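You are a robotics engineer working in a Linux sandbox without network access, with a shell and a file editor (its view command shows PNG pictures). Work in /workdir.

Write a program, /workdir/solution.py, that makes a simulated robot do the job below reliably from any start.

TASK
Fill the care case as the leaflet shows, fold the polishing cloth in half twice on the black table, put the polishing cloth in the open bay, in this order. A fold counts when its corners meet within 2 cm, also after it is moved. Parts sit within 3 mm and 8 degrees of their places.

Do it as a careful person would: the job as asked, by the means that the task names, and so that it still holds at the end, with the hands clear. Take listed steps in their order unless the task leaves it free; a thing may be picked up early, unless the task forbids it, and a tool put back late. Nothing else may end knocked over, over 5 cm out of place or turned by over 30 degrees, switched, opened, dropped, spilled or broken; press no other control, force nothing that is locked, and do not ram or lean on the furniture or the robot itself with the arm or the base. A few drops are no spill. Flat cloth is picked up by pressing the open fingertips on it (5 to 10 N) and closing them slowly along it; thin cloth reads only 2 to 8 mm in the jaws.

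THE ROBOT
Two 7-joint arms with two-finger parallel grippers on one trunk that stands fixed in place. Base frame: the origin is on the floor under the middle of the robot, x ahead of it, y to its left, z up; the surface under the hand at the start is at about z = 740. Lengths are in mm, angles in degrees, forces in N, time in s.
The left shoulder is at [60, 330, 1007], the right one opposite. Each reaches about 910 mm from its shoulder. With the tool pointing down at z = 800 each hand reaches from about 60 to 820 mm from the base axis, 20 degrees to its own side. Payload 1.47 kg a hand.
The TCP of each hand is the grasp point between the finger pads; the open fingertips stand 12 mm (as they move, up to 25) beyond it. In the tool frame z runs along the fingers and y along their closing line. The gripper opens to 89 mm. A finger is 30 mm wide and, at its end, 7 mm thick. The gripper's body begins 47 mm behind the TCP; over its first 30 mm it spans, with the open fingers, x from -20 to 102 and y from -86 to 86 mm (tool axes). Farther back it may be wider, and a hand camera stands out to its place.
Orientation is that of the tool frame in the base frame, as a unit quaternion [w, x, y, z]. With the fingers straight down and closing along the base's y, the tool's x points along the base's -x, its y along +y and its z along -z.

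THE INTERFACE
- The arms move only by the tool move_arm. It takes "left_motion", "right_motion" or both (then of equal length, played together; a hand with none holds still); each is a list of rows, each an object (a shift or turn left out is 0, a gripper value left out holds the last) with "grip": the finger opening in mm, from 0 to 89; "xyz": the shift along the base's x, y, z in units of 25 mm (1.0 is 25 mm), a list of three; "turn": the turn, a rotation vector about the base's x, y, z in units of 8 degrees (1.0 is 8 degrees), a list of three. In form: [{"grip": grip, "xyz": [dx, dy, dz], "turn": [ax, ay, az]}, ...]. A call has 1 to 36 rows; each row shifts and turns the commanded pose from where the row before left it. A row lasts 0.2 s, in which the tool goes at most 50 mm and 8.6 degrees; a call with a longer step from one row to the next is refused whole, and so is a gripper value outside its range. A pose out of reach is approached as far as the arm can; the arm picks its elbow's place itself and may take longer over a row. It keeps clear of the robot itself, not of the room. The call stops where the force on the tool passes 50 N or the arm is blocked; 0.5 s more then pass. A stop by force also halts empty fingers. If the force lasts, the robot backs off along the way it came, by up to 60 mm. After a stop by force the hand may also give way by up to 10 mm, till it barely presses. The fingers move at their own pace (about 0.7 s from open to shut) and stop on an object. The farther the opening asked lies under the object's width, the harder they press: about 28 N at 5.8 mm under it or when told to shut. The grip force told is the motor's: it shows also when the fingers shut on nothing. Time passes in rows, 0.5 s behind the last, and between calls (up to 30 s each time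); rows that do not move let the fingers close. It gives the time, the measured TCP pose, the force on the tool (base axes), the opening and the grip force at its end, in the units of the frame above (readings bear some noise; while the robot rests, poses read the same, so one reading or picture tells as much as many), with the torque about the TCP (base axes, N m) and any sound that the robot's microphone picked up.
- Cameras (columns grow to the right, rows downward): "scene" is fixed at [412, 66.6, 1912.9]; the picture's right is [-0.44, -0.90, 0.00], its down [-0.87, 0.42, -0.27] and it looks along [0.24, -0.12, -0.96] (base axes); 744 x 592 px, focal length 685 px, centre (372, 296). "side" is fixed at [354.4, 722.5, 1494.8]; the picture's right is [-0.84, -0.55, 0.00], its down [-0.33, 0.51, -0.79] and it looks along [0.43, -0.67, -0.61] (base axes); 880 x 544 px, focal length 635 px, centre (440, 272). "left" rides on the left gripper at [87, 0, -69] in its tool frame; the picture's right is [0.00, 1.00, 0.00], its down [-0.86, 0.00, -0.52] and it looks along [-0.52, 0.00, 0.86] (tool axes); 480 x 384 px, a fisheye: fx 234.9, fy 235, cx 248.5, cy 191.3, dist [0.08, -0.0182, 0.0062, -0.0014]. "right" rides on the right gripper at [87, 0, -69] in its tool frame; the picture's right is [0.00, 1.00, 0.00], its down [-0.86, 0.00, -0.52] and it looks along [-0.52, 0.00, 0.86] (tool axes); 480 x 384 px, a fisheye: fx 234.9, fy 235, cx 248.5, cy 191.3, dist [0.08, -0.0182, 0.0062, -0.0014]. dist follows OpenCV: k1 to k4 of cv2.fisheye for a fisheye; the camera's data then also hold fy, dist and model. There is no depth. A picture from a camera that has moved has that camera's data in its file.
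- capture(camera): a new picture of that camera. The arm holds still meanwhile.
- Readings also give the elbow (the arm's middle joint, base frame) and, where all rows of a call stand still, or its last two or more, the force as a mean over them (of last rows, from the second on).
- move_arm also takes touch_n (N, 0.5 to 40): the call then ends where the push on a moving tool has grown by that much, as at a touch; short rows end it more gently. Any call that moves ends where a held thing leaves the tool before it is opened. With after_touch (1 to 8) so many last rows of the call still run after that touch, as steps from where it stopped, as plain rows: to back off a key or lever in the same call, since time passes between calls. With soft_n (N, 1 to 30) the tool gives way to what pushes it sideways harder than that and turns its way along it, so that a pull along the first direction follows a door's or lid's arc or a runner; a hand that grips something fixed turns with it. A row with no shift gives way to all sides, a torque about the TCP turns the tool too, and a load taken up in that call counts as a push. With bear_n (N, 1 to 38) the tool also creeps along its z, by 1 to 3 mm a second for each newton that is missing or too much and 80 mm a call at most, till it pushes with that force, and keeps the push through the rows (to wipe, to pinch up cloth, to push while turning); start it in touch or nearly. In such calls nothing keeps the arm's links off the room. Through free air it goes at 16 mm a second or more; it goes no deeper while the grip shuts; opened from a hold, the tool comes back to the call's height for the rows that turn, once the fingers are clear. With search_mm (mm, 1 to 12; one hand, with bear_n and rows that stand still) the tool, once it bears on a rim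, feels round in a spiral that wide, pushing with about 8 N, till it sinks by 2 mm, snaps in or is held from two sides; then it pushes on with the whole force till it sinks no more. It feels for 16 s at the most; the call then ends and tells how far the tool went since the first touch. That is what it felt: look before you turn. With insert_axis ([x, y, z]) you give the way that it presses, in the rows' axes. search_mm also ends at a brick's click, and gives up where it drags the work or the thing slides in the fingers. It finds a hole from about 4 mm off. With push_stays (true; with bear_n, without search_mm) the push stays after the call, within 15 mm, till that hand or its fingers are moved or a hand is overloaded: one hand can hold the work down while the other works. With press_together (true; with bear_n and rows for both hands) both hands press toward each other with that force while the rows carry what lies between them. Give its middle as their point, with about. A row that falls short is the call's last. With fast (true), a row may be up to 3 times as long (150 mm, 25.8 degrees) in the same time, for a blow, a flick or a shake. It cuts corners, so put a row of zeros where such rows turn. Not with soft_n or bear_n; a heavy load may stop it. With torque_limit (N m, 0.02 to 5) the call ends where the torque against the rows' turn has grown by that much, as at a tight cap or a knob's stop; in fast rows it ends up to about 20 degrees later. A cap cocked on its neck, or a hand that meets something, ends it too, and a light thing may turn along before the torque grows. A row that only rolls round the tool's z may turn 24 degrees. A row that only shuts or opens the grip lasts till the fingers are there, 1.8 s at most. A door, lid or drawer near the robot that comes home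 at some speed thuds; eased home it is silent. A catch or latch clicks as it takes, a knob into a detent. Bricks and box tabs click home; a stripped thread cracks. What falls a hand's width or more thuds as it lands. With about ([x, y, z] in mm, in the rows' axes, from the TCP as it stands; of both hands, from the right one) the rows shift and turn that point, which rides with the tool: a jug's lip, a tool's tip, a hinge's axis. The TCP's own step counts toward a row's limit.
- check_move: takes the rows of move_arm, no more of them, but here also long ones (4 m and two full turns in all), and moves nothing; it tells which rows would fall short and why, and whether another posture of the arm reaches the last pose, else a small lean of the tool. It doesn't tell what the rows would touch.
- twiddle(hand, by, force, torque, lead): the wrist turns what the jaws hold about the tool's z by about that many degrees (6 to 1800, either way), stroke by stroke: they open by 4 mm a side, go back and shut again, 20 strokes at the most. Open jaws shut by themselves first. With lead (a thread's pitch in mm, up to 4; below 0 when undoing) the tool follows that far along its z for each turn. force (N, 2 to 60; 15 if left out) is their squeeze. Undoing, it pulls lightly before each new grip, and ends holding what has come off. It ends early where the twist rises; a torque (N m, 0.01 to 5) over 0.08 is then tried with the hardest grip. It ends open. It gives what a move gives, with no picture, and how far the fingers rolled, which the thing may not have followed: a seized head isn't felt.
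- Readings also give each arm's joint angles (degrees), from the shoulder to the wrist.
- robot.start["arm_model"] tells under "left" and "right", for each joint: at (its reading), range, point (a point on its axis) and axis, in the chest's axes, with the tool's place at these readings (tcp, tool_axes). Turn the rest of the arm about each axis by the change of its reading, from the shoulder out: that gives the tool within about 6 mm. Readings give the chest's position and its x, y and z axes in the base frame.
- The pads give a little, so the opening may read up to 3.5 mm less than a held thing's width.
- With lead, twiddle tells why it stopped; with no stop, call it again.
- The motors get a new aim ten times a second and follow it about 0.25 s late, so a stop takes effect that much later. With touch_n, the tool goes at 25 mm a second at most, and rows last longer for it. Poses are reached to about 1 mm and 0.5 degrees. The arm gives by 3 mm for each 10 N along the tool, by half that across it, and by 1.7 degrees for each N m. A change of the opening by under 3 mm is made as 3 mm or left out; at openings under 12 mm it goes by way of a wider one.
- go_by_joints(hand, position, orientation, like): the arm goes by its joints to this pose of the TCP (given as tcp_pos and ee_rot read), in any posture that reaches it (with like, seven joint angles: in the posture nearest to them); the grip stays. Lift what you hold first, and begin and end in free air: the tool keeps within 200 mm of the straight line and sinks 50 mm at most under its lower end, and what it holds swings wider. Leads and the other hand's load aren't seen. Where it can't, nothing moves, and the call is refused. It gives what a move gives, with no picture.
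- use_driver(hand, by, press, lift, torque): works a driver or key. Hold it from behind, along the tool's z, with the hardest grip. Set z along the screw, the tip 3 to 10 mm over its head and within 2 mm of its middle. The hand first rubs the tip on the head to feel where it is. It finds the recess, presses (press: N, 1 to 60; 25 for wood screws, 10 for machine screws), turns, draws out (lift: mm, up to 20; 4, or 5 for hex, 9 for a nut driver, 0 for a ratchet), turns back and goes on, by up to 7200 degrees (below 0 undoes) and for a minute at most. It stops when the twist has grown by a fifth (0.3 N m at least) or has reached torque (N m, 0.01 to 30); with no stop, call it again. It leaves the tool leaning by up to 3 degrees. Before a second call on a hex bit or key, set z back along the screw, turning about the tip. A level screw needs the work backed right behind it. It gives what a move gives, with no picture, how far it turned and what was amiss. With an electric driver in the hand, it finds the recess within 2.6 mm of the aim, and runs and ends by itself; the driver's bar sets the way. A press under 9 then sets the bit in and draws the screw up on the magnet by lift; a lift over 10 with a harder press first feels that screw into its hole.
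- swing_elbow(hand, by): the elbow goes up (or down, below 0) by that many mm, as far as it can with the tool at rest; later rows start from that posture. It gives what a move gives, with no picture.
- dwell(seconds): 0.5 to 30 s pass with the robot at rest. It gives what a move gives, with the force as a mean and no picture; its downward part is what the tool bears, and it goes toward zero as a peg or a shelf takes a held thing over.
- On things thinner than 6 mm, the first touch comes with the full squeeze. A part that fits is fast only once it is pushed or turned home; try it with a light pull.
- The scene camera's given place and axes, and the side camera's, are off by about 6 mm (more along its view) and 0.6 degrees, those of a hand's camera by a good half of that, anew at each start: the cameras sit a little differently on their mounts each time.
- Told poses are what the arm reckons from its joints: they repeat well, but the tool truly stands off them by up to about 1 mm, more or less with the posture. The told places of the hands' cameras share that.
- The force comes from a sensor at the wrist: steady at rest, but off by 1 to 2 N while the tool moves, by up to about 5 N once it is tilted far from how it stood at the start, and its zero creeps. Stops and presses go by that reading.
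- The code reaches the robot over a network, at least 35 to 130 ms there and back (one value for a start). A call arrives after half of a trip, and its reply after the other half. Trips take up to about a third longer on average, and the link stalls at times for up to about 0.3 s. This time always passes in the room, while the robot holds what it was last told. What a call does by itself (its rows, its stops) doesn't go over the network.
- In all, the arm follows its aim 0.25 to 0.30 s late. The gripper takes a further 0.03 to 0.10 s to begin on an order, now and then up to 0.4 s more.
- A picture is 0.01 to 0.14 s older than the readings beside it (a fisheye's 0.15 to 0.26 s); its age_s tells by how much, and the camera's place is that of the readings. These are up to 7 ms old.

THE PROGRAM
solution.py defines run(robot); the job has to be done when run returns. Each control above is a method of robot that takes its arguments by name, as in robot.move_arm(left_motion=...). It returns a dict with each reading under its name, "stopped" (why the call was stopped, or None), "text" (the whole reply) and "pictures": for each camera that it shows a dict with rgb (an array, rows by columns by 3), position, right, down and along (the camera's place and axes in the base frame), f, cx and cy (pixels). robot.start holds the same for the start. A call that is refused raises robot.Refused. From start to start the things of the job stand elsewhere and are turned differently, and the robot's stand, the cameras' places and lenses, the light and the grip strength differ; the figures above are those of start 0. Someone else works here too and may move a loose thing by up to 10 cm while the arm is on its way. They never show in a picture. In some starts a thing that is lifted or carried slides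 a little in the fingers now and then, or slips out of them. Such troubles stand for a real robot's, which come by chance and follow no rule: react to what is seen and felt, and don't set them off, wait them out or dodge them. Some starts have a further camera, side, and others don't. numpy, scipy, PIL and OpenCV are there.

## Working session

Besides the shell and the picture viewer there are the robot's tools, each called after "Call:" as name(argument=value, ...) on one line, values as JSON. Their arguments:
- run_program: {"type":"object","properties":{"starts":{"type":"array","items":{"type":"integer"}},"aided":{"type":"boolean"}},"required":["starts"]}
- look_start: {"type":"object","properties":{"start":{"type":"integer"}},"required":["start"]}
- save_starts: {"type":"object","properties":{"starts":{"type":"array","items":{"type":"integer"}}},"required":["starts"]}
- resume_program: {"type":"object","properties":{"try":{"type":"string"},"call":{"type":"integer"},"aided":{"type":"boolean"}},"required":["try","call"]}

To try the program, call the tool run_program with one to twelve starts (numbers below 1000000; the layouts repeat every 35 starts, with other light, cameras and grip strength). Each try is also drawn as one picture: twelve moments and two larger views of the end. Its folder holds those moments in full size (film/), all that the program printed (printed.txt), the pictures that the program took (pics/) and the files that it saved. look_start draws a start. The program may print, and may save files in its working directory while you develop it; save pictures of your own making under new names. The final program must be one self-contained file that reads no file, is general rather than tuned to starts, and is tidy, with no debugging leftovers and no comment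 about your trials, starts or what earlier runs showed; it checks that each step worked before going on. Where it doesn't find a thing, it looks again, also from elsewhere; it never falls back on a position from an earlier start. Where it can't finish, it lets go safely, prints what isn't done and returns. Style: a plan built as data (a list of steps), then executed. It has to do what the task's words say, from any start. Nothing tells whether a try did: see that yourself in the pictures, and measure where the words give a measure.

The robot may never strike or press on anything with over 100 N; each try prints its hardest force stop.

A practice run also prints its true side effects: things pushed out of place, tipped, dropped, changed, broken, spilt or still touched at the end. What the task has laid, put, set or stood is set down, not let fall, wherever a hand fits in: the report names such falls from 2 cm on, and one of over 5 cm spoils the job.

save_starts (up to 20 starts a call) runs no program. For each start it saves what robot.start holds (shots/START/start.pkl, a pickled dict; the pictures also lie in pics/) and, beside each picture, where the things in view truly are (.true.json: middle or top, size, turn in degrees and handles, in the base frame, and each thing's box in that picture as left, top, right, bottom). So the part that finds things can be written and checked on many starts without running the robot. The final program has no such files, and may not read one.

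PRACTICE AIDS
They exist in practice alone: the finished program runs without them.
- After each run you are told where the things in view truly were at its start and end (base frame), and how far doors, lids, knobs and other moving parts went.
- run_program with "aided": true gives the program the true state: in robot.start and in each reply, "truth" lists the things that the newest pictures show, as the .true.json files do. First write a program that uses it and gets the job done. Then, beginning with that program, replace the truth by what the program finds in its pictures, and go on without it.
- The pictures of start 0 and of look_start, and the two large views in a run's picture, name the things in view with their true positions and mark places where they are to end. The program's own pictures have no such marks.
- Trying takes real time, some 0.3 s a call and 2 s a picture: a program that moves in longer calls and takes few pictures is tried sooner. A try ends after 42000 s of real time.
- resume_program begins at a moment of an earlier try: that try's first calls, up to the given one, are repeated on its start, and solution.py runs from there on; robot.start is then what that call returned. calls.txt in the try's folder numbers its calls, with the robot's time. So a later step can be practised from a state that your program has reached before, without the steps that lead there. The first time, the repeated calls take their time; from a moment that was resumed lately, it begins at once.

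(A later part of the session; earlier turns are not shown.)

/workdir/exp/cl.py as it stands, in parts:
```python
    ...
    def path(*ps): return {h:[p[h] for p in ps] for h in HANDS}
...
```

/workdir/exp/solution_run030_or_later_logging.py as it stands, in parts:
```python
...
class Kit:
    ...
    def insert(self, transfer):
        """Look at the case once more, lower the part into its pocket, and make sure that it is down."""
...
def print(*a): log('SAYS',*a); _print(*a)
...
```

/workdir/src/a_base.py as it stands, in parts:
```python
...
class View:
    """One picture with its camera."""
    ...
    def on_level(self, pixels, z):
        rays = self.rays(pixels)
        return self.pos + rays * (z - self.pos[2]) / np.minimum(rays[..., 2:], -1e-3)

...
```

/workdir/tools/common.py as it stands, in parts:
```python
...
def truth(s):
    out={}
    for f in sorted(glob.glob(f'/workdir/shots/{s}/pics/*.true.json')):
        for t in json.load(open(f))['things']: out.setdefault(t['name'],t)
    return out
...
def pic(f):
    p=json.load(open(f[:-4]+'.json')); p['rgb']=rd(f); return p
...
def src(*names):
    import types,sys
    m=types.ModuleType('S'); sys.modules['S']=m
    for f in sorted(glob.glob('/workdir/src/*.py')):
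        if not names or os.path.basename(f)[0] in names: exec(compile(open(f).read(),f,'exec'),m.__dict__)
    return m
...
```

View /workdir/view/a.png

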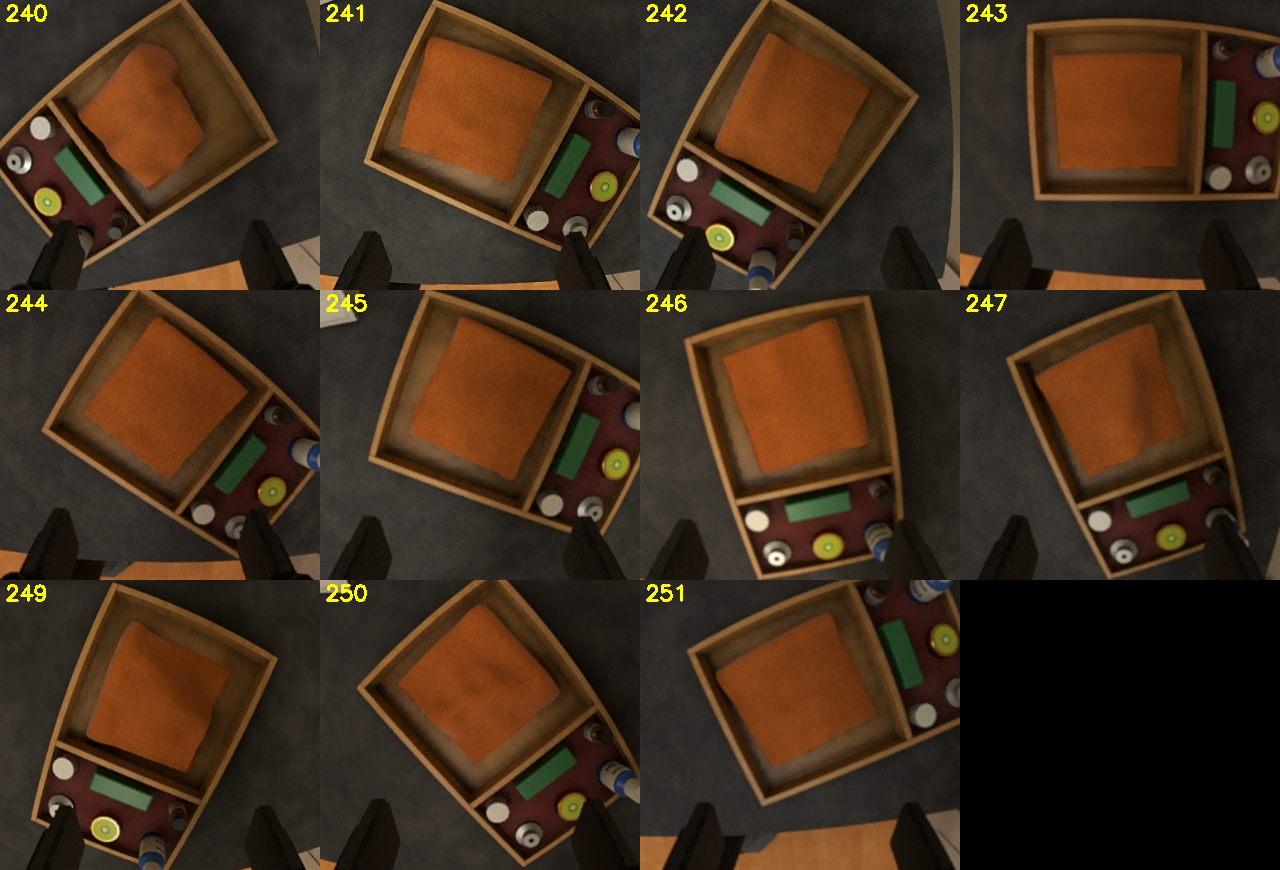

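```bash
cd /workdir && ls -d runs/*start{29,64,99,134,169,204} 2>/dev/null; grep -nE "LEAN|SAYS|CASE|OVERHANGS|MIDDLE" runs/025_start169/log.txt | cut -c1-220 | head -20; tail -5 runs/024_start169/log.txt | cut -c1-300; cat tools/common.py; python - <<'E'
import sys; sys.path.insert(0,'tools')
from common import *
for s in range(35):
    T=truth(s); T={t['name']:t for t in T} if isinstance(T,list) else T
    t=T['black table']; c=T['care case']
    print(s,t.get('top',t.get('centre')),c.get('centre'),c.get('turn',c.get('yaw')))
E
ls tools exp
```

```text
runs/014_start29
runs/018_start29
runs/019_start29
runs/024_start169
runs/025_start169
runs/027_start29
11:CASE [-0.8, -0.5] near 191.8 195.0
70:SAYS seat the drops vial: stopped in row 8 (left hand): the held thing left the tool; the commanded pose is now the measured one
237:MIDDLE [442, 20] lane 0 bay [395, -371] -103
273:SAYS spread the cloth: stopped in row 3 (right hand): the held thing left the tool; the commanded pose is now the measured one
537:OVERHANGS [[-21, 71], [296, 76], [297, -70], [-20, -72]] true [[-17, 69, -6], [-15, 71, -1], [295, 74, 2], [294, 72, 1]] near 191.8
538:OVERHANGS [[-21, 71], [296, 76], [297, -70], [-20, -72]] true [[-17, 69, -6], [-15, 71, -1], [295, 74, 2], [294, 72, 1]] near 191.8
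539:LEAN 0.0 ['left', 'right']
540:LEAN 0.0 ['right']
541:SAYS fold the cloth again: the table's edge is too close to the trunk
548:OVERHANGS [[-20, 72], [296, 76], [297, -70], [-20, -72]] true [[-17, 69, -6], [-15, 71, -1], [295, 74, 2], [294, 72, 1]] near 191.8
549:LEAN 0.0 ['left', 'right']
550:LEAN 0.0 ['right']
551:SAYS fold the cloth again: the table's edge is too close to the trunk
558:OVERHANGS [[-21, 71], [296, 76], [297, -70], [-20, -72]] true [[-17, 69, -6], [-15, 71, -1], [295, 74, 2], [294, 72, 1]] near 191.8
559:LEAN 0.0 ['left', 'right']
560:LEAN 0.0 ['right']
561:SAYS fold the cloth again: the table's edge is too close to the trunk
568:OVERHANGS [[-21, 72], [296, 76], [297, -70], [-20, -72]] true [[-17, 69, -6], [-15, 71, -1], [295, 74, 2], [294, 72, 1]] near 191.8
569:LEAN 0.0 ['left', 'right']
570:LEAN 0.0 ['right']
  [749.3 r3265] look_from r [281.4,-49.1,1121.9] y51 l15 F[-0.1,-0.4,-0.3] g88.8 J[29,-37,16,127,12,74,-11]  [[177, 78, 742], [465, 79, 741], [474, 76, 741], [181, 76, 740]] 0.51
  pic 65 right survey
SEEN [296, 150, 298, 156] D 2 0.51 true [288, 9, 293, 5, 297, 284] open 0.51 top 751.0 t749 r3266
  [753.5 r3276] park r [329.5,-571.3,978.7] y-30 l0 F[0.0,-0.1,-0.9] g88.8 J[-10,-24,-28,136,-12,67,-1]  [[177, 78, 742], [465, 79, 741], [474, 76, 741], [181, 76, 740]] 0.51
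SAYS Not done: fold the cloth again; slide the folded cloth to the edge; put the cloth in the bay; draw the cloth off the bay's walls
import pickle, json, glob, os, numpy as np, cv2
def load(s): return pickle.load(open(f'/workdir/shots/{s}/start.pkl','rb'))
def truth(s):
    out={}
    for f in sorted(glob.glob(f'/workdir/shots/{s}/pics/*.true.json')):
        for t in json.load(open(f))['things']: out.setdefault(t['name'],t)
    return out
def save(name,rgb): cv2.imwrite('/workdir/view/'+name,np.ascontiguousarray(rgb[...,::-1]))
def tile(ims,n):
    h=max(i.shape[0] for i in ims); w=max(i.shape[1] for i in ims)
    r=(len(ims)+n-1)//n
    o=np.zeros((r*h,n*w,3),np.uint8)
    for k,i in enumerate(ims): o[k//n*h:k//n*h+i.shape[0],k%n*w:k%n*w+i.shape[1]]=i
    return o
def label(im,t):
    im=np.ascontiguousarray(im).copy(); cv2.putText(im,str(t),(5,22),0,0.7,(255,255,0),2); return im
def pics(run,pat='*'):
    return sorted(f for f in glob.glob(f'/workdir/runs/{run}/pics/{pat}.png'))
def rd(f): return cv2.imread(f)[...,::-1].copy()
def pic(f):
    p=json.load(open(f[:-4]+'.json')); p['rgb']=rd(f); return p
def zoom(im,k): return cv2.resize(im,None,fx=k,fy=k,interpolation=cv2.INTER_CUBIC if k>1 else cv2.INTER_AREA)
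def nm(f): return os.path.basename(f)[:-4]
def obs(run):
    out=[]
    for f in sorted(glob.glob(f'/workdir/runs/{run}/obs/*.pkl')):
        o=pickle.load(open(f,'rb')); o['pic']['rgb']=rd(f'/workdir/runs/{run}/pics/'+o['file']); o['k']=int(f[-7:-4]); o['run']=run
        o['T']={t['name']:t for t in o['truth']}; out.append(o)
    return out
def runs(n): return sorted((os.path.basename(p) for p in glob.glob(f'/workdir/runs/{n:03d}_*')),key=lambda r:int(r.split('start')[1].split('_')[0]))
def src(*names):
    import types,sys
    m=types.ModuleType('S'); sys.modules['S']=m
    for f in sorted(glob.glob('/workdir/src/*.py')):
        if not names or os.path.basename(f)[0] in names: exec(compile(open(f).read(),f,'exec'),m.__dict__)
    return m
def top(S,o,half=220,cell=1.0,z=743,centre=None,mark=True,gamma=.8):
    v=S.View(o['pic']); c=o['T'].get('polishing cloth')
    if o.get('mount') is not None: v=v.remounted(o['mount'])
    g=S.Grid(centre if centre is not None else c['centre'],half,cell)
    im=v.sample(S.at(g.xy,z)); im=((im/255.)**gamma*255).astype(np.uint8)
    if mark and c:
        for i,p in enumerate(c['own_corners']):
            u=g.pixel(v.on_level(v.project(p),z)).astype(int); cv2.circle(im,tuple(u.tolist()),4,(0,255,255),1); cv2.putText(im,str(i),tuple((u+5).tolist()),0,.4,(0,255,255))
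    return label(im,f"{o['run'].split('start')[1]}:{o['k']} {o['tag']}")
0 [800.0, -70.0, 740.0] [758.0, -396.0, 760.0] 158.0
1 [750.0, -20.0, 740.0] [668.0, -293.0, 760.0] 107.0
2 [800.0, 30.0, 740.0] [714.0, -365.0, 760.0] 110.0
3 [650.0, 80.0, 740.0] [523.0, -184.0, 760.0] -2.0
4 [650.0, -70.0, 740.0] [553.0, -411.0, 760.0] 54.0
5 [650.0, 30.0, 740.0] [571.0, -311.0, 760.0] 137.0
6 [700.0, -70.0, 740.0] [561.0, -441.0, 760.0] -163.0
7 [750.0, -20.0, 740.0] [704.0, -376.0, 760.0] -173.0
8 [750.0, 80.0, 740.0] [673.0, -273.0, 760.0] 19.0
9 [800.0, 30.0, 740.0] [677.0, -228.0, 760.0] 2.0
10 [800.0, 30.0, 740.0] [697.0, -252.0, 760.0] 40.0
11 [650.0, -120.0, 740.0] [546.0, -489.0, 760.0] 49.0
12 [700.0, -70.0, 740.0] [628.0, -441.0, 760.0] 173.0
13 [700.0, 30.0, 740.0] [631.0, -365.0, 760.0] -139.0
14 [700.0, -120.0, 740.0] [563.0, -368.0, 760.0] -73.0
15 [800.0, -20.0, 740.0] [739.0, -316.0, 760.0] -87.0
16 [700.0, -20.0, 740.0] [647.0, -325.0, 760.0] -101.0
17 [750.0, 80.0, 740.0] [609.0, -255.0, 760.0] -159.0
18 [700.0, 30.0, 740.0] [626.0, -256.0, 760.0] -55.0
19 [750.0, -120.0, 740.0] [640.0, -454.0, 760.0] -2.0
20 [650.0, -70.0, 740.0] [650.0, -338.0, 760.0] -173.0
21 [700.0, -120.0, 740.0] [668.0, -547.0, 760.0] 53.0
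22 [650.0, -70.0, 740.0] [528.0, -340.0, 760.0] 113.0
23 [750.0, -20.0, 740.0] [642.0, -293.0, 760.0] 134.0
24 [650.0, 30.0, 740.0] [541.0, -327.0, 760.0] 5.0
25 [750.0, 80.0, 740.0] [588.0, -273.0, 760.0] -160.0
26 [750.0, -70.0, 740.0] [670.0, -384.0, 760.0] -116.0
27 [750.0, 30.0, 740.0] [667.0, -274.0, 760.0] -9.0
28 [700.0, -20.0, 740.0] [576.0, -267.0, 760.0] -78.0
29 [550.0, -120.0, 740.0] [455.0, -385.0, 760.0] -103.0
30 [700.0, -70.0, 740.0] [574.0, -408.0, 760.0] 21.0
31 [750.0, -70.0, 740.0] [632.0, -393.0, 760.0] 153.0
32 [750.0, -20.0, 740.0] [673.0, -401.0, 760.0] 47.0
33 [700.0, -70.0, 740.0] [603.0, -344.0, 760.0] -175.0
34 [800.0, -70.0, 740.0] [657.0, -374.0, 760.0] 146.0
exp:
cl.py
cl2.py
cl3.py
cl4.py
cl5.py
cl6.py
clean_031.py
e1.py
e10.py
e11.py
e12.py
e13.py
e14.py
e2.py
e3.py
e4.py
e5.py
e6.py
e7.py
e8.py
e9.py
lib.py
old10_b_body.py
old10_c_sight.py
old10_e_parts.py
old10_f_cloth.py
old10_g_plan.py
old_cloth.py
old_cloth2.py
old_cloth3.py
old_cloth4.py
old_cloth5.py
old_cloth6.py
old_cloth7.py
old_cloth8.py
old_cloth9.py
old_parts.py
old_parts7.py
old_parts8.py
old_parts9.py
old_sight2.py
old_sight2_9.py
old_sight7.py
p1.py
p2.py
p3.py
p4.py
sol015.py
solution_run030_or_later_logging.py
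v20.py
v22.py
v23.py
v24.py

tools:
brief.sh
common.py
dry.py
ears.pkl
kin.py
lays.py
mk_pd.py
mock.py
pdata.py
show.py
st_pd.py
sum.sh
t_186.py
t_219.py
t_adv.py
t_bay.py
t_case.py
t_choose.py
t_cloth.py
t_corner.py
t_crops.py
t_dbg.py
t_drag.py
t_ear.py
t_ears2.py
t_edge.py
t_ex.py
t_ex2.py
t_ex3.py
t_ex4.py
t_fall.py
t_fall2.py
t_first.py
t_flip.py
t_flip2.py
t_flip3.py
t_flip4.py
t_ins.py
t_kit.py
t_lane.py
t_m.py
t_parts.py
t_parts2.py
t_q.py
t_q2.py
t_room.py
t_sh.py
t_shear.py
t_sp.py
t_sp2.py
t_tone.py
t_tri.py
t_v.py
t_virt.py
v1.py
v10.py
v11.py
v12.py
v13.py
v2.py
v3.py
v4.py
v5.py
v6.py
v7.py
v8.py
v9.py
```

View /workdir/runs/031_start239/pics/006_scene.png

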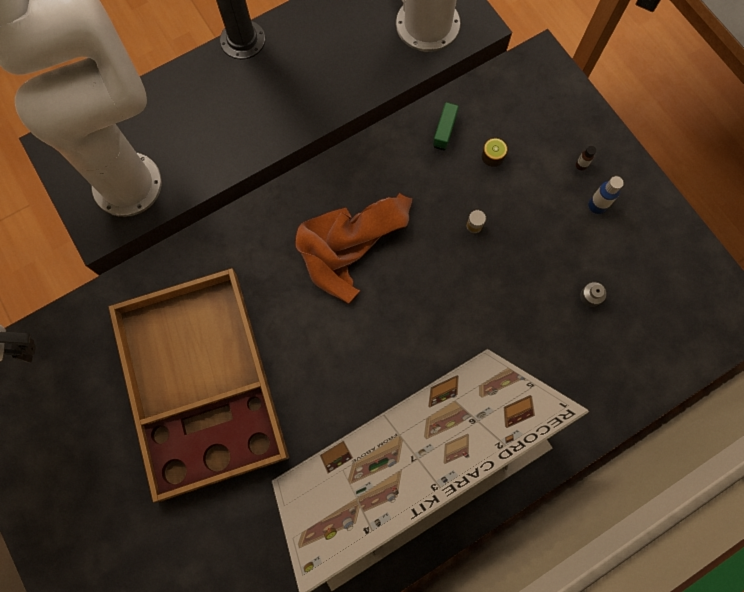

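View /workdir/runs/031_start239/pics/000_side.png

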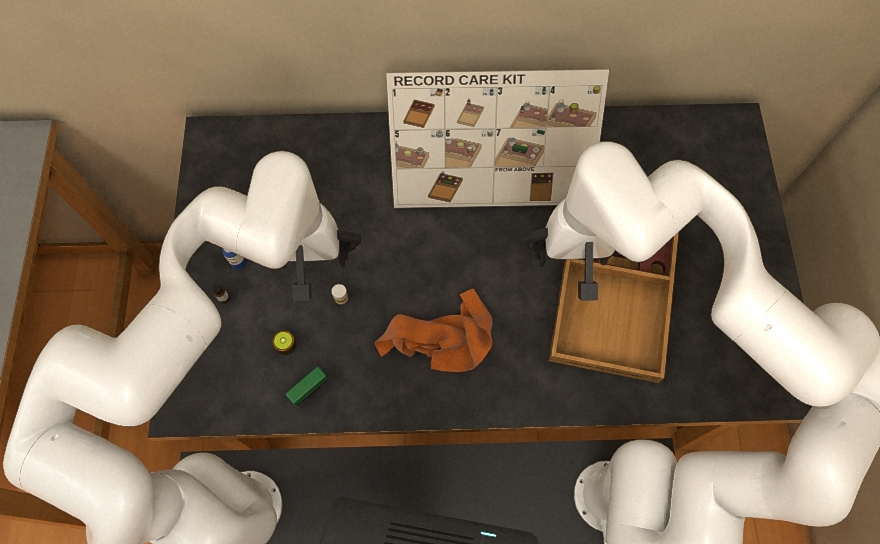

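```bash
cd /workdir && cat exp/p4.py; cat runs/027_start29/printed.txt | cut -c1-300 | head -60; ls runs/027_start29; head -c 3000 runs/027_start29/log.txt; python - <<'E'
import sys; sys.path.insert(0,'tools')
from common import *
S=src()
for cam,px in (('006_scene',[(21,138),(85,264),(511,32),(100,275),(549,31)]),('000_side',[(181,452),(672,437),(149,436),(800,418)])):
    v=S.View(pic(f'runs/031_start239/pics/{cam}.png'))
    print(cam,np.round(v.on_level(np.array(px,float),740.0)))
E
```

```text
def run(robot):
    B=Body(robot); B.park(); near=291.
    class R: pass
    C=Cloth.__new__(Cloth); C.body=B; C.bench=R(); C.bench.room=R(); C.bench.room.near=near
    for y in (76.,84.,90.):
        g={'left':(y+60,90.),'right':(y-60,-90.)}
        print(y,C.clamp_lean(g),[l for l in CLAMP_LEANS[:12] if B.could({h:[p[k] for k in (0,1,3,5,-1)] for h,p in C.clamp_paths(g,l)[0].items()})])
calls.txt
film.png
log.txt
printed.txt
solution.py
fwd yaw 90.0 y -120 ['3B4*', '3B9*', '3B18*', '2B10', '3B36', '3B36'] [39.7, -4.9, 0.4, 134.1, -0.1, 50.8, -49.8]
fwd yaw 90.0 y -60 ['3B4*', '3B9*', '3B18*', '3B27', '3B35', '3B35'] [39.7, -4.9, 0.4, 134.1, -0.1, 50.8, -49.8]
fwd yaw 90.0 y 0 ['3B4*', '3B9*', '3B18*', '3B27', '3B36', '3B34'] [39.7, -4.9, 0.4, 134.1, -0.1, 50.8, -49.8]
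fwd yaw 90.0 y 60 ['3B4*', '3B9*', '3B18*', '3B27', '3B36', '3B34'] [39.7, -4.9, 0.4, 134.1, -0.1, 50.8, -49.8]
fwd yaw 90.0 y 120 ['3B4*', '3B9*', '3B18*', '3B27', '3B36', '3B34'] [39.7, -4.9, 0.4, 134.1, -0.1, 50.8, -49.8]
fwd yaw 90.0 y 200 ['3B4*', '3B9', '2the arm woul14', '2the arm woul28', '2the arm woul37', '2the arm woul43'] [39.7, -4.9, 0.4, 134.1, -0.1, 50.8, -49.8]
fwd yaw 90.0 y 300 ['2the arm woul21', '2the arm woul29', '2the arm woul40', '2the arm woul47', '2the arm woul51', '2the arm woul56'] [39.7, -4.9, 0.4, 134.1, -0.1, 50.8, -49.8]
fwd yaw -90.0 y -120 ['3B4*', '3B9*', '2B4*', '2B18', '2B28', '2B35'] [29.6, -5.0, 10.3, 134.1, 1.2, 50.9, 129.3]
fwd yaw -90.0 y -60 ['3B4*', '3B9*', '3B18*', '3B27', '2B9', '2B17'] [29.6, -5.0, 10.3, 134.1, 1.2, 50.9, 129.3]
fwd yaw -90.0 y 0 ['3B4*', '2J76*', '3B18*', '3B27', '3B36', '3B36'] [29.6, -5.0, 10.3, 134.1, 1.2, 50.9, 129.3]
fwd yaw -90.0 y 60 ['3B4*', '3B9*', '3B18*', '3B27', '3B37', '3B36'] [29.6, -5.0, 10.3, 134.1, 1.2, 50.9, 129.3]
fwd yaw -90.0 y 120 ['3B4*', '3B9*', '3B18*', '3B27', '3B36', '2B7'] [29.6, -5.0, 10.3, 134.1, 1.2, 50.9, 129.3]
fwd yaw -90.0 y 200 ['3B4*', '3B9', '2the arm woul14', '2the arm woul28', '2the arm woul37', '2the arm woul43'] [29.6, -5.0, 10.3, 134.1, 1.2, 50.9, 129.3]
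fwd yaw -90.0 y 300 ['2the arm woul19', '2the arm woul28', '2the arm woul41', '2the arm woul48', '2the arm woul53', '2the arm woul58'] [29.6, -5.0, 10.3, 134.1, 1.2, 50.9, 129.3]
side yaw 0.0 y -140 ['ok', 'ok', 'ok', 'ok', '2J421', '2J436', '2J450']
side yaw 0.0 y -75 ['ok', 'ok', 'ok', 'ok', '3B4', '3B12*', '3B22']
side yaw 0.0 y 0 ['ok', 'ok', 'ok', 'ok', '3B4*', 'ok', 'ok']
side yaw 0.0 y 75 ['ok', 'ok', 'ok', 'ok', '3B4', '3B12', '3B22*']
side yaw 0.0 y 150 ['2the arm woul12', 'ok', 'ok', 'ok', '3B4', 'ok', 'ok']
side yaw 180.0 y -140 ['ok', 'ok', 'ok', 'ok', '2B21*', '2J437*', '2B50*']
side yaw 180.0 y -75 ['ok', 'ok', 'ok', 'ok', 'ok', 'ok', 'ok']
side yaw 180.0 y 0 ['ok', 'ok', 'ok', 'ok', 'ok', 'ok', 'ok']
side yaw 180.0 y 75 ['ok', 'ok', 'ok', 'ok', 'ok', 'ok', 'ok']
side yaw 180.0 y 150 ['2the arm woul13*', 'ok', 'ok', 'ok', 'ok', 'ok', '3B7']
right hand would fall short: row 3 (row 3: the arm would meet the robot's body; short by 7.0 mm and 0.0 degrees; no clear posture reaches the last pose from here; it does with the tool turned by [15.0, 0.0, 0.0] degrees about the base axes)
006_scene [[-108. -457.  740.]
 [ 180. -462.  740.]
 [ 189.  456.  740.]
 [ 213. -449.  740.]
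 [ 227.  520.  740.]]
000_side [[ 162.  459.  740.]
 [ 164. -467.  740.]
 [ 194.  523.  740.]
 [ 193. -717.  740.]]
```

```bash
cd /workdir && sed -n 295,455p src/f_cloth.py
```

```text
                pose = next(self.bench.stances(hand, at(corner.xy + inset, CLOTH_Z), [(0, yaw - turn)], CORNER_GAP, 21), None)
                if pose and abs(pose.yaw + turn - out) < ROLL_RANGE:
                    yield Hold(pose, pose.yaw + turn, way, cost)

    def worth(self, corner):
        """A corner that was just held may be bunched, and one that felt thick is none of the cloth's own."""
        return (corner.score + 0.1) * min((trust for xy, trust in self.doubtful if norm(corner.xy - xy) < 65.0), default=1.0)

    def kinship(self, first, second, way):
        """How likely two corners share a hem that runs clockwise (way 1) or counterclockwise from the first."""
        distance, girth = norm(first.xy - second.xy), len(self.sheet.ring)
        around = way * (first.along - second.along) % girth
        if distance < 100.0 or around > 0.55 * girth:
            return 0.0
        if distance > CLOTH.max() + 12.0 or around > CLOTH.max() + 30.0:
            return 0.15
        if np.take(self.sheet.bends, first.along - way * np.arange(around), mode="wrap").min() < -28.0:
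            return 0.35
        if around < distance + 15.0:
            return np.interp(distance, CLOTH.min() - [35.0, 15.0], [0.5, 1.5])
        return 1.0

    def pairs(self):
        """Places for the left and the right hand, each pair with the way to lay the cloth and with its promise."""
        corners = sorted(self.sheet.corners(), key=self.worth, reverse=True)[:6]
        for (first, second), way in itertools.product(itertools.permutations(corners, 2), (1, -1)):
            yield self.worth(first) * self.worth(second) * self.kinship(first, second, way), first, second, way
        for corner, way in itertools.product(corners, (1, -1)):
            for point in self.sheet.hem_points(corner, way) if corner.score > 0.3 else ():
                value = 0.8 * self.worth(corner) * self.worth(point)
                yield value, point, corner, way
                yield value, corner, point, -way

    def hanging_poses(self, holds, spacing):
        x, y = self.middle
        return {h: self.body.reaching(h, [x - 90.0 * hold.way, y + SIDE[h] * spacing / 2, HANG_Z + 10.0], hold.yaw)
                for h, hold in holds.items()}

    def arranged(self, holds, slack):
        """The least awkward grasp with these holds in which the hands keep clear of each other, and its cost."""
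        body = self.body
        poses = {h: hold.pose for h, hold in holds.items()}
        spacing = float(np.clip(norm(poses["left"].tip() - poses["right"].tip()) + 0.4 * slack, 125.0, 240.0))
        ends = self.hanging_poses(holds, spacing)
        asides = [(0.0, {})] + sorted(
            ((0.1 + shift / 250.0, {h: Pose.by_tip(poses[h].tip() + [0.0, SIDE[h] * shift, 35.0], poses[h].yaw, [0.0, -SIDE[h] * 34.0])})
             for h in HANDS for shift in (0.0, 30.0, 60.0)), key=lambda aside: aside[0])
        for cost, aside in asides:
            starts = {**poses, **aside}
            if (all(body.spans(h, pose) and self.bench.clearance(pose, 5.0) > 5.0 for h, pose in aside.items())
                    and all(body.apart({h: starts[h].toward(ends[h], share) for h in HANDS}, CORNER_GAP * (share == 0.0))
                            for share in np.linspace(0.0, 1.0, 5))):
                return cost, Grasp(holds, spacing, aside)
        return 1.0, None

    def choose_grasp(self):
        """The most promising grasp. When nothing was gained twice, a flap lies along a side: then take a side's ends."""
        best, chosen = 0.0, None
        for value, first, second, way in sorted(self.pairs(), key=lambda pair: -pair[0]):
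            leftward = unit(first.xy - second.xy)[1]
            if self.idle_rounds % 3 == 2 and leftward > 0.7:
                value *= 0.3
            if value <= best or leftward < -0.6:
                continue
            slack = way * (first.along - second.along) % len(self.sheet.ring) - norm(first.xy - second.xy)
            for pair in itertools.product(self.corner_holds("left", first, way), self.corner_holds("right", second, way)):
                promise = value * np.prod([0.95 - 0.5 * hold.cost + 0.05 * way for hold in pair])
                cost, grasp = self.arranged(dict(zip(HANDS, pair)), slack) if promise > best else (1.0, None)
                if promise * (1.0 - cost) > best:
                    best, chosen = promise * (1.0 - cost), grasp
        return chosen

    def hang(self, grasp):
        """Hang the cloth taut between the hands and return their spacing."""
        body = self.body
        poses = self.hanging_poses(grasp.holds, grasp.spacing)
        body.move({h: [body.lifted(h, body.aim[h], 70.0), poses[h]] for h in HANDS})
        body.move(self.hanging_poses(grasp.holds, CLOTH.max()), speed=25.0, touch_n=2.0)
        if not all(self.holds(h) for h in HANDS):
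            raise Trouble("a corner left the fingers")
        return norm(body.aim["left"].tip() - body.aim["right"].tip()) - 4.0

    def lay(self, holds, spacing):
        """Lay the hanging cloth by drawing it along the table; a last step back lays the held hem outward."""
        x, y = self.middle
        way = holds["left"].way
        yaws = {h: holds[h].yaw for h in HANDS}
        begin, end = x - 90.0 * way, x + 85.0 if way > 0 else self.bench.room.near + 90.0
        start = next((s for s in begin - way * np.arange(135.0 if way > 0 else 95.0, 0.0, -5.0) if all(self.body.spans(
            h, self.body.reaching(h, [s, y + SIDE[h] * spacing / 2, HANG_Z], yaws[h])) for h in HANDS)), begin)
        slope = [(begin, HANG_Z + 10.0), (start, HANG_Z), (start + way * 25.0, 995.0), (end - way * 70.0, 822.0), (end, TABLE_Z + 44.0)]
        self.carry_both([(s, z, spacing) for s, z in slope], y, yaws, 200.0)
        self.carry_both([(end - way * 38.0, TABLE_Z + 9.0, spacing)], y, yaws, 80.0)
        self.set_down(HANDS, np.array([way, 0.0]))
        self.patience, self.least_slack, self.pull_way = PATIENCE, np.inf, way

    def set_down(self, hands, way):
        """Spread the pinched ridges under light pressure, then draw the cloth on a little, which takes the slack out."""
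        body = self.body
        self.doubtful = [(body.aim[h].tip()[:2] + 50.0 * way, 0.6 if body.gap(h) < ONE_LAYER else 0.2) for h in hands]
        body.move({h: body.lifted(h, body.aim[h], TABLE_Z + 6.0 - body.aim[h].tip()[2]) for h in hands}, speed=80.0)
        closings = {h: heading(body.aim[h].yaw + 90.0) for h in hands}
        spread = {h: body.aim[h].shifted(at(c * (c @ way) * CORNER_GAP / 2, 0.0)) for h, c in closings.items()}
        drawn = {h: p.shifted(at(34.0 * way + [0.0, SIDE[h] * 5.0], 0.0)) for h, p in spread.items()}
        stages = [poses for poses in (spread, drawn) if all(body.spans(h, p, -4.0) for h, p in poses.items())]
        self.rub(0.0, [(CORNER_GAP, poses) for poses in stages or [{h: body.aim[h] for h in hands}]], 4.0)
        body.rise(hands, TABLE_Z + 80.0)
        self.expect(self.middle)

    def pulls(self):
        """Places inside two corners, with how to draw each: along the short diagonal, or a hem outward."""
        tips, lacks, shear = self.sheet.whole_tips, self.sheet.lacks, self.sheet.shear
        spots = np.array([tip + 20.0 * unit(self.sheet.centre - tip) for tip in self.sheet.tips])
        if lacks.max() < 9.0 and abs(shear) > 5.0:
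            ends = [1, 3] if shear > 0.0 else [0, 2]
            yield spots[ends], [(abs(shear) / 4 + 2.5) * unit(tips[k] - self.sheet.centre) for k in ends]
        for way in (self.pull_way, -self.pull_way):
            ends, backs, hem = ([1, 2], [0, 3], 1) if way > 0 else ([0, 3], [1, 2], 3)
            self.pull_way = -way
            for most in (50.0, 30.0, 15.0):
                yield spots[ends], [np.clip(lacks[side] + 10.0, 10.0, most) * unit(tips[end] - tips[back])
                                    + np.clip(lacks[hem] / 2 + 5.0, 5.0, 20.0) * unit(tips[end] - tips[other])
                                    for side, end, back, other in zip((0, 2), ends, backs, ends[::-1])]

    def ear_strokes(self):
        """Places and shifts with which one hand strokes a dog-ear outward while the other holds the opposite corner."""
        sheet = self.sheet
        ears = list(sheet.dog_ears.items())
        for k, (corner, depth) in ears[::-1] if self.strokes else ears:
            out = unit(corner - sheet.centre)
            stroke, hold = (corner - (2.0 * depth + 20.0) * out, (2.0 * depth + 10.0) * out), (sheet.centre - 150.0 * out, np.zeros(2))
            yield tuple(zip(*((stroke, hold) if k < 2 else (hold, stroke))))

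    def draw(self, options):
        """Press on the cloth with both hands and draw them along, by the first option for which there is room; false if none."""
        body, room = self.body, self.bench.room
        for spots, shifts in options:
            goals = np.add(spots, shifts)
            corners = goals + [20.0 * unit(spot - self.sheet.centre) for spot in spots]
            if room.inside(corners).min() < 6.0 or room.off_leaflet(at(corners, TABLE_Z)).min() < 8.0:
                continue
            for yaw in (60.0, 100.0, 10.0):
                ends = {h: body.reaching(h, at(goal, CLOTH_Z + 25.0), SIDE[h] * yaw).raised(-25.0) for h, goal in zip(HANDS, goals)}
                if min(self.bench.clearance(pose, 0.0) for pose in ends.values()) > 3.0:
                    self.bench.approach({h: ends[h].shifted(-at(shift, 0.0)) for h, shift in zip(HANDS, shifts)}, 0.0)
                    self.rub(0.0, [(0.0, ends)], 3.0)
                    body.rise(HANDS, TABLE_Z + 60.0)
                    self.expect(self.sheet.tips.mean(0))
                    return True
        return False

    def smooth(self):
        """Draw two corners outward, which takes the slack out."""
        self.patience, self.least_slack = self.patience - 1, min(self.least_slack, self.sheet.slack)
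        if self.draw(self.pulls()) and self.sheet.slack < self.least_slack - 3.0:
            self.patience = PATIENCE

    # -- folding it

    def halve(self):
        """Pinch the cloth's cross line at both ends, lift it so that the halves hang together, and lay it down.
```

```bash
cd /workdir && sed -n 188,414p src/c_sight.py
```

```text
    return edges[:, :3], edges[:, 3:6], edges[:, 6] > 0


def slide_to_insert(view, case):
    """The case's frame, shifted to where its red insert shows in a near picture."""
    grid = Grid([0.0, 100.0], np.array([170.0, 130.0]), 2.0)
    red = colour_masks(view.sample(case.to_room(at(grid.xy, INSERT_Z + 6.0)), tinted(view)))["insert"]
    cover = cv2.boxFilter(red.astype(np.float32), -1, (57, 99), borderType=cv2.BORDER_CONSTANT)
    best = grid.xy[cover >= 0.99 * cover.max()].mean(0)
    return Frame(case.to_room(best - [0.0, 101.0]), case.yaw)


def fit_case(views, case, missing, calibrate=False):
    """Fit the case's edges in hand pictures. Returns its frame, the camera's true mounting and the share seen."""
    points, normals, on_insert = case_edges(missing)
    pictures = [tinted(view) for view in views]
    looseness = np.array([3.0] * 3 + [0.35] * 3) * (1.0 if calibrate else 1e-3)

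    def placed(state):
        frame = Frame(state[:2], state[2])
        return frame.to_room(points), at(normals[:, :2] @ frame.axes, 0.0)

    def misses(state, seen, spread):
        spots, ways = placed(state)
        off = np.concatenate([((view.remounted(state[3:]).on_level(pixels, spots[:, 2:]) - spots) * ways).sum(1)[clear]
                              for view, (pixels, clear) in zip(views, seen)])
        return np.concatenate([np.arctan(off / spread / 2.0) * 2.0 * spread, state[3:] / looseness])

    state = np.concatenate([case.xy, [case.yaw], np.zeros(6)])
    for reach in (10.0, 7.0, 4.0, 2.0, 2.0):
        seen = []
        for view, colours in zip(views, pictures):
            wood, red = (edge_pixels(view.remounted(state[3:]), image, *placed(state), reach)
                         for image in (colours[..., 1].copy(), colours[..., 0] - colours[..., 1]))
            seen.append((np.where(on_insert[:, None], red[0], wood[0]), np.where(on_insert, red[1] > 0.04, wood[1] > 0.1)))
        fit = least_squares(misses, state, args=(seen, reach / 5.0))
        state = fit.x
    return Frame(state[:2], state[2]), state[3:], np.sum(np.abs(fit.fun[:-6]) < 0.6) / len(points) / len(views)


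def find_near_edge(view, room, y):
    """Where the table's near edge stands against the bright floor about this y; the old value if it does not show."""
    grid = Grid([room.near, y], np.array([16.0, 240.0]), 0.5)
    places = at(grid.xy[:, ::8], TABLE_Z)
    colours = view.sample(places, tinted(view))
    inner, outer = colours[:8, :, 0].mean(0), colours[-8:, :, 0].mean(0)
    plain = view.shows(places).all(0) & colour_masks(colours)["table"][:12].all(0) & (outer > 1.8 * inner)
    if plain.sum() < 15:
        return room.near
    dark = np.clip((outer - colours[..., 0]) / np.maximum(outer - inner, 0.1), 0.0, 1.0)
    return float(grid.corner[0] - grid.cell * (np.median(dark[:, plain].sum(0)) - 0.5))


def find_cloth(view, room, level=TABLE_Z + 3.0, cell=1.0):
    """The outline of the cloth, and whether all of it is in the picture."""
    grid = room.grid(cell)
    colours = view.sample(at(grid.xy, level), tinted(view))
    redness = colours[..., 0] - colours[..., 2]
    masks = colour_masks(colours)
    ahead, over_floor = grid.xy[:, 0, 0] - room.near, room.inside(grid.xy) < 4.0
    on_table = masks["cloth"] | masks["sheen"] & room.free(grid.xy, 14.0)
    if on_table.any():
        shaded_wall = (room.case.outside(grid.xy, CASE_HALF) < 8.0) & (redness < 0.6 * np.percentile(redness[on_table], 70))
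        on_table &= ~shaded_wall
    overhang = masks["surely cloth"] & on_table[(ahead > 6.0) & (ahead < 12.0)].all(0)
    patches = outlines(np.where(over_floor, overhang, on_table), grid, close=3.0, trim=2.0)
    if not patches or area(patches[0]) < 4000.0:
        return None, False
    surely = np.zeros(grid.shape, np.uint8)
    cv2.fillPoly(surely, [np.round(grid.pixel(patches[0])).astype(np.int32)], 1)
    reach = disc(3.0 / cell + 1)
    fringe = (cv2.dilate(surely, reach) > 0) & (redness > np.maximum(0.5 * cv2.dilate(redness, reach), 0.4))
    outline = outlines(np.where(over_floor, surely, fringe | (cv2.erode(surely, reach) > 0)), grid, close=2.0)[0]
    return outline, bool(view.shows(at(outline, level)).all())


@dataclass(frozen=True)
class Corner:
    """A point of the cloth's outline, the way it points, and how much it looks like one of the cloth's own corners."""
    xy: np.ndarray
    out: np.ndarray
    score: float
    along: int


def evenly(outline):
    """The outline, smoothed, with a point on each millimetre."""
    ring = ndimage.gaussian_filter1d(outline, 1.5, axis=0, mode="wrap")
    ring = np.vstack([ring, ring[:1]])
    gone = np.concatenate([[0.0], np.cumsum(np.linalg.norm(np.diff(ring, axis=0), axis=1))])
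    return np.stack([np.interp(np.arange(gone[-1]), gone, ring[:, k]) for k in (0, 1)], -1)


def fitted_line(points):
    middle = points.mean(0)
    way = np.linalg.svd(points - middle, full_matrices=False)[2][0]
    return middle, way * np.sign(way @ (points[-1] - points[0]))


def crossing(*lines):
    return np.linalg.solve([across(way) for _, way in lines], [point @ across(way) for point, way in lines])


def sides_of(corners):
    return np.linalg.norm(corners - np.roll(corners, -1, 0), axis=1)


def diagonals_of(corners):
    return np.linalg.norm(corners[:2] - corners[2:], axis=1)


def misfit(corners, sizes):
    """How far the sides and diagonals between four corners are from those of the best fitting one of these rectangles."""
    return min(max(np.abs(sides_of(corners) - np.tile(size, 2)).max(), 0.7 * np.abs(diagonals_of(corners) - norm(size)).max())
               for size in sizes)


class Sheet:
    """The cloth's outline in one picture, and its four outermost points from the near left one clockwise."""

    def __init__(self, view, outline):
        self.view, self.outline, self.ring = view, outline, evenly(outline)
        box = box_around(outline)[0]
        self.frame = Frame(box.xy, wrap(box.yaw, 90.0))
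        self.tips = outline[np.argmax(self.frame.to_local(outline) @ [[-1, 1, 1, -1], [1, 1, -1, -1]], 0)]
        self.sides = sides_of(self.tips)
        self.cover = area(outline) / CLOTH.prod()
        moments = cv2.moments(outline.astype(np.float32))
        self.centre = np.array([moments["m10"], moments["m01"]]) / moments["m00"]

    def edge(self, k, begin, end):
        """The line along a part of the side that begins at tip k."""
        first, last = self.tips[k], self.tips[(k + 1) % 4]
        share = (self.ring - first) @ (last - first) / max(norm(last - first), 1.0) ** 2
        close = np.abs((self.ring - first) @ across(unit(last - first))) < 30.0
        points = self.ring[close & (share > begin) & (share < end)]
        if len(points) < 10:
            raise Trouble("the cloth has no straight sides")
        return fitted_line(points)

    @cached_property
    def vertices(self):
        """Where the lines along the four sides meet, which is more exact than the tips of a rectangle."""
        lines = [self.edge(k, 0.1, 0.9) for k in range(4)]
        return np.array([crossing(lines[k - 1], lines[k]) for k in range(4)])

    @cached_property
    def whole_tips(self):
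        """The tips, with small dog-ears made up for."""
        try:
            sharp = np.array([crossing(self.edge(k - 1, 0.65, 0.93), self.edge(k, 0.07, 0.35)) for k in range(4)])
        except Trouble:
            return self.tips
        blunt = np.linalg.norm(sharp - self.tips, axis=1, keepdims=True)
        return np.where((blunt > 7.5) & (blunt < 17.0), self.tips + 0.75 * (sharp - self.tips), self.tips)

    @property
    def has_dog_ear(self):
        """Whether a corner is turned in so far that it would not meet the others."""
        return np.linalg.norm(self.whole_tips - self.tips, axis=1).max() > 8.0

    @cached_property
    def dog_ears(self):
        """For each turned-in corner of a cloth that is otherwise spread: where it belongs, and how far the cloth ends from there."""
        try:
            sharp = np.array([crossing(self.edge(k - 1, 0.6, 0.85), self.edge(k, 0.15, 0.4)) for k in range(4)])
        except Trouble:
            return {}
        depths = np.linalg.norm(sharp[:, None] - self.ring, axis=-1).min(1)
        return {k: (sharp[k], depths[k]) for k in range(4) if 10.0 < depths[k] < 45.0 and self.cover > 0.9}

    @property
    def lacks(self):
        """What each side lacks of its length in the flat cloth."""
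        return min((np.tile(size, 2) - sides_of(self.whole_tips) for size in (CLOTH, CLOTH[::-1])), key=norm)

    @property
    def shear(self):
        """By how much the diagonal from the near left corner is the longer one."""
        return np.subtract(*diagonals_of(self.whole_tips))

    @property
    def slack(self):
        return np.abs(self.lacks).sum() + abs(self.shear) / 2

    @cached_property
    def shade(self):
        return np.log(cv2.GaussianBlur(tinted(self.view)[..., :2].sum(-1), (0, 0), 0.7) + 0.1)

    @cached_property
    def bends(self):
        back, on = self.ring - np.roll(self.ring, 14, 0), np.roll(self.ring, -14, 0) - self.ring
        return np.degrees(np.arctan2(back[:, 0] * on[:, 1] - back[:, 1] * on[:, 0], (back * on).sum(1)))

    def evenness(self, tip, ways):
        """One where the wedge between two ways from a point is evenly lit, as a single flat layer is."""
        steps = np.stack(np.meshgrid(*[np.arange(5.0, 50.0, 2.0)] * 2), -1)
        shades = self.view.sample(at(tip + steps @ ways, TABLE_Z + 3.0), self.shade)[steps.sum(-1) < 62.0]
        return np.exp(-max(np.subtract(*np.percentile(shades, [97, 3])) - 0.1, 0.0) / 0.35)

    def corners(self):
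        """The outline's points; an own corner is square and sharp, has straight edges and lies in one even layer."""
        ring, corners = self.ring, []
        for i in np.flatnonzero((self.bends == ndimage.maximum_filter1d(self.bends, 25, mode="wrap")) & (self.bends > 30.0)):
            sides = [np.take(ring, i + way * np.arange(5, 90), 0, mode="wrap") for way in (-1, 1)]
            lines = [fitted_line(side[:26]) for side in sides]
            ways = np.array([way for _, way in lines])
            angle = np.degrees(np.arccos(np.clip(ways[0] @ ways[1], -1.0, 1.0)))
            if not 20.0 < angle < 150.0 or not self.view.shows(at(ring[i], TABLE_Z)):
                continue
            strays = [np.abs((side - p) @ across(way)) > 2.0 + 0.08 * np.arange(len(side)) for side, (p, way) in zip(sides, lines)]
            runs = np.minimum([5.0 + np.argmax(np.append(stray, True)) for stray in strays], 80.0)
            tip = crossing(*lines)
            blunt = norm(tip - ring[i])
            score = (max(np.exp(-((angle - 90.0) / 25.0) ** 2), 0.35 * (angle < 90.0)) * np.prod(runs / 80.0) ** 0.6
                     * np.exp(-max(blunt - 3.5, 0.0) / 4.0) * self.evenness(tip, ways))
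            corners.append(Corner(ring[i] + unit(tip - ring[i]) * min(blunt, 2.0), -unit(ways.sum(0)), score, i))
        return corners

    def hem_points(self, corner, way):
        """Places on the hem that runs counterclockwise (way 1) or clockwise from a corner, as if it ended there."""
        index = (corner.along + way * np.arange(int(CLOTH.min()))) % len(self.ring)
        run = np.argmax(np.append(np.abs(self.bends[index[24:]]) > 22.0, True)) + 30
        for length in range(min(run, len(index) - 1), 150, -25):
            tip, back = self.ring[index[length]], unit(self.ring[index[length - 40]] - self.ring[index[length - 5]])
            ways = np.array([back, -way * across(back)])
            yield Corner(tip, -unit(ways.sum(0)), self.evenness(tip, ways) * (length / 300.0) ** 1.5, index[length])
```

```bash
cd /workdir && awk '/^def run\(robot\)/{n++} n>=2' runs/027_start29/solution.py; tail -45 runs/027_start29/solution.py | head -20; cat runs/027_start29/log.txt | tail -12 | cut -c1-400
```

```text
def run(robot):
    B=Body(robot); B.park(); near=195.
    class R: pass
    C=Cloth.__new__(Cloth); C.bench=R(); C.bench.room=R(); C.bench.room.near=near
    for yaw in (90.,-90.):
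        B.move({'right':Pose(np.array([380.,-60.,900.]),yaw)})
        for y in (-120,-60,0,60,120,200,300):
            o=[]
            for lean in (0,8,14,20,26,32):
                p=C.clamp_paths({'right':(y,yaw)},max(lean,5.1))[0]['right']
                p=[Pose.by_tip([near+60,y,820.],yaw)]+[p[k] for k in (1,3,5,-1)]
                t=robot.check_move(right_motion=[B._row(a,b,None) for a,b in zip([B.aim['right']]+p,p)])['text']
                o.append(why(t))
            log('fwd yaw',yaw,'y',y,o,B.now['right_joint angles'])
    for yaw in (0.,180.):
        B.move({'right':Pose(np.array([380.,-60.,900.]),yaw)})
        for y in (-140,-75,0,75,150):
            o=[]
            for lean in (-32,-20,-12,0,12,20,32):
                p=[Pose.by_tip([near+60,y,820.],yaw),Pose.by_tip([near-16,y,770.],yaw,[0,lean]),Pose.by_tip([near-16,y,735.],yaw,[0,lean])]
                t=robot.check_move(right_motion=[B._row(a,b,None) for a,b in zip([B.aim['right']]+p,p)])['text']
                o.append(why(t))
            log('side yaw',yaw,'y',y,o)
    log(t)
            break
        elif step.chained and not do(plan[i - 1].check, plan[i - 1]):
            i -= 1
        else:
            tries_left[i] -= 1
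            do(step.work, step)
    return plan[i:]


def run(robot):
    bench = Bench(robot)
    left_over = execute(make_plan(bench))
    attempt(bench.body.park, "take the hands away", bench.body.park)
    print("Not done: " + "; ".join(step.name for step in left_over) if left_over else "All done.")
LOG=open('log.txt','w')
def log(*a): print(*a,file=LOG,flush=True)
def why(t):
    import re
    if 'fall short' not in t: return 'ok'
    m=re.search(r'\(row (\d+): ([^;]*); short by ([\d.]+)',t)
fwd yaw -90.0 y 300 ['2the arm woul19', '2the arm woul28', '2the arm woul41', '2the arm woul48', '2the arm woul53', '2the arm woul58'] [29.6, -5.0, 10.3, 134.1, 1.2, 50.9, 129.3]
side yaw 0.0 y -140 ['ok', 'ok', 'ok', 'ok', '2J421', '2J436', '2J450']
side yaw 0.0 y -75 ['ok', 'ok', 'ok', 'ok', '3B4', '3B12*', '3B22']
side yaw 0.0 y 0 ['ok', 'ok', 'ok', 'ok', '3B4*', 'ok', 'ok']
side yaw 0.0 y 75 ['ok', 'ok', 'ok', 'ok', '3B4', '3B12', '3B22*']
side yaw 0.0 y 150 ['2the arm woul12', 'ok', 'ok', 'ok', '3B4', 'ok', 'ok']
side yaw 180.0 y -140 ['ok', 'ok', 'ok', 'ok', '2B21*', '2J437*', '2B50*']
side yaw 180.0 y -75 ['ok', 'ok', 'ok', 'ok', 'ok', 'ok', 'ok']
side yaw 180.0 y 0 ['ok', 'ok', 'ok', 'ok', 'ok', 'ok', 'ok']
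side yaw 180.0 y 75 ['ok', 'ok', 'ok', 'ok', 'ok', 'ok', 'ok']
side yaw 180.0 y 150 ['2the arm woul13*', 'ok', 'ok', 'ok', 'ok', 'ok', '3B7']
right hand would fall short: row 3 (row 3: the arm would meet the robot's body; short by 7.0 mm and 0.0 degrees; no clear posture reaches the last pose from here; it does with the tool turned by [15.0, 0.0, 0.0] degrees about the base axes)
```

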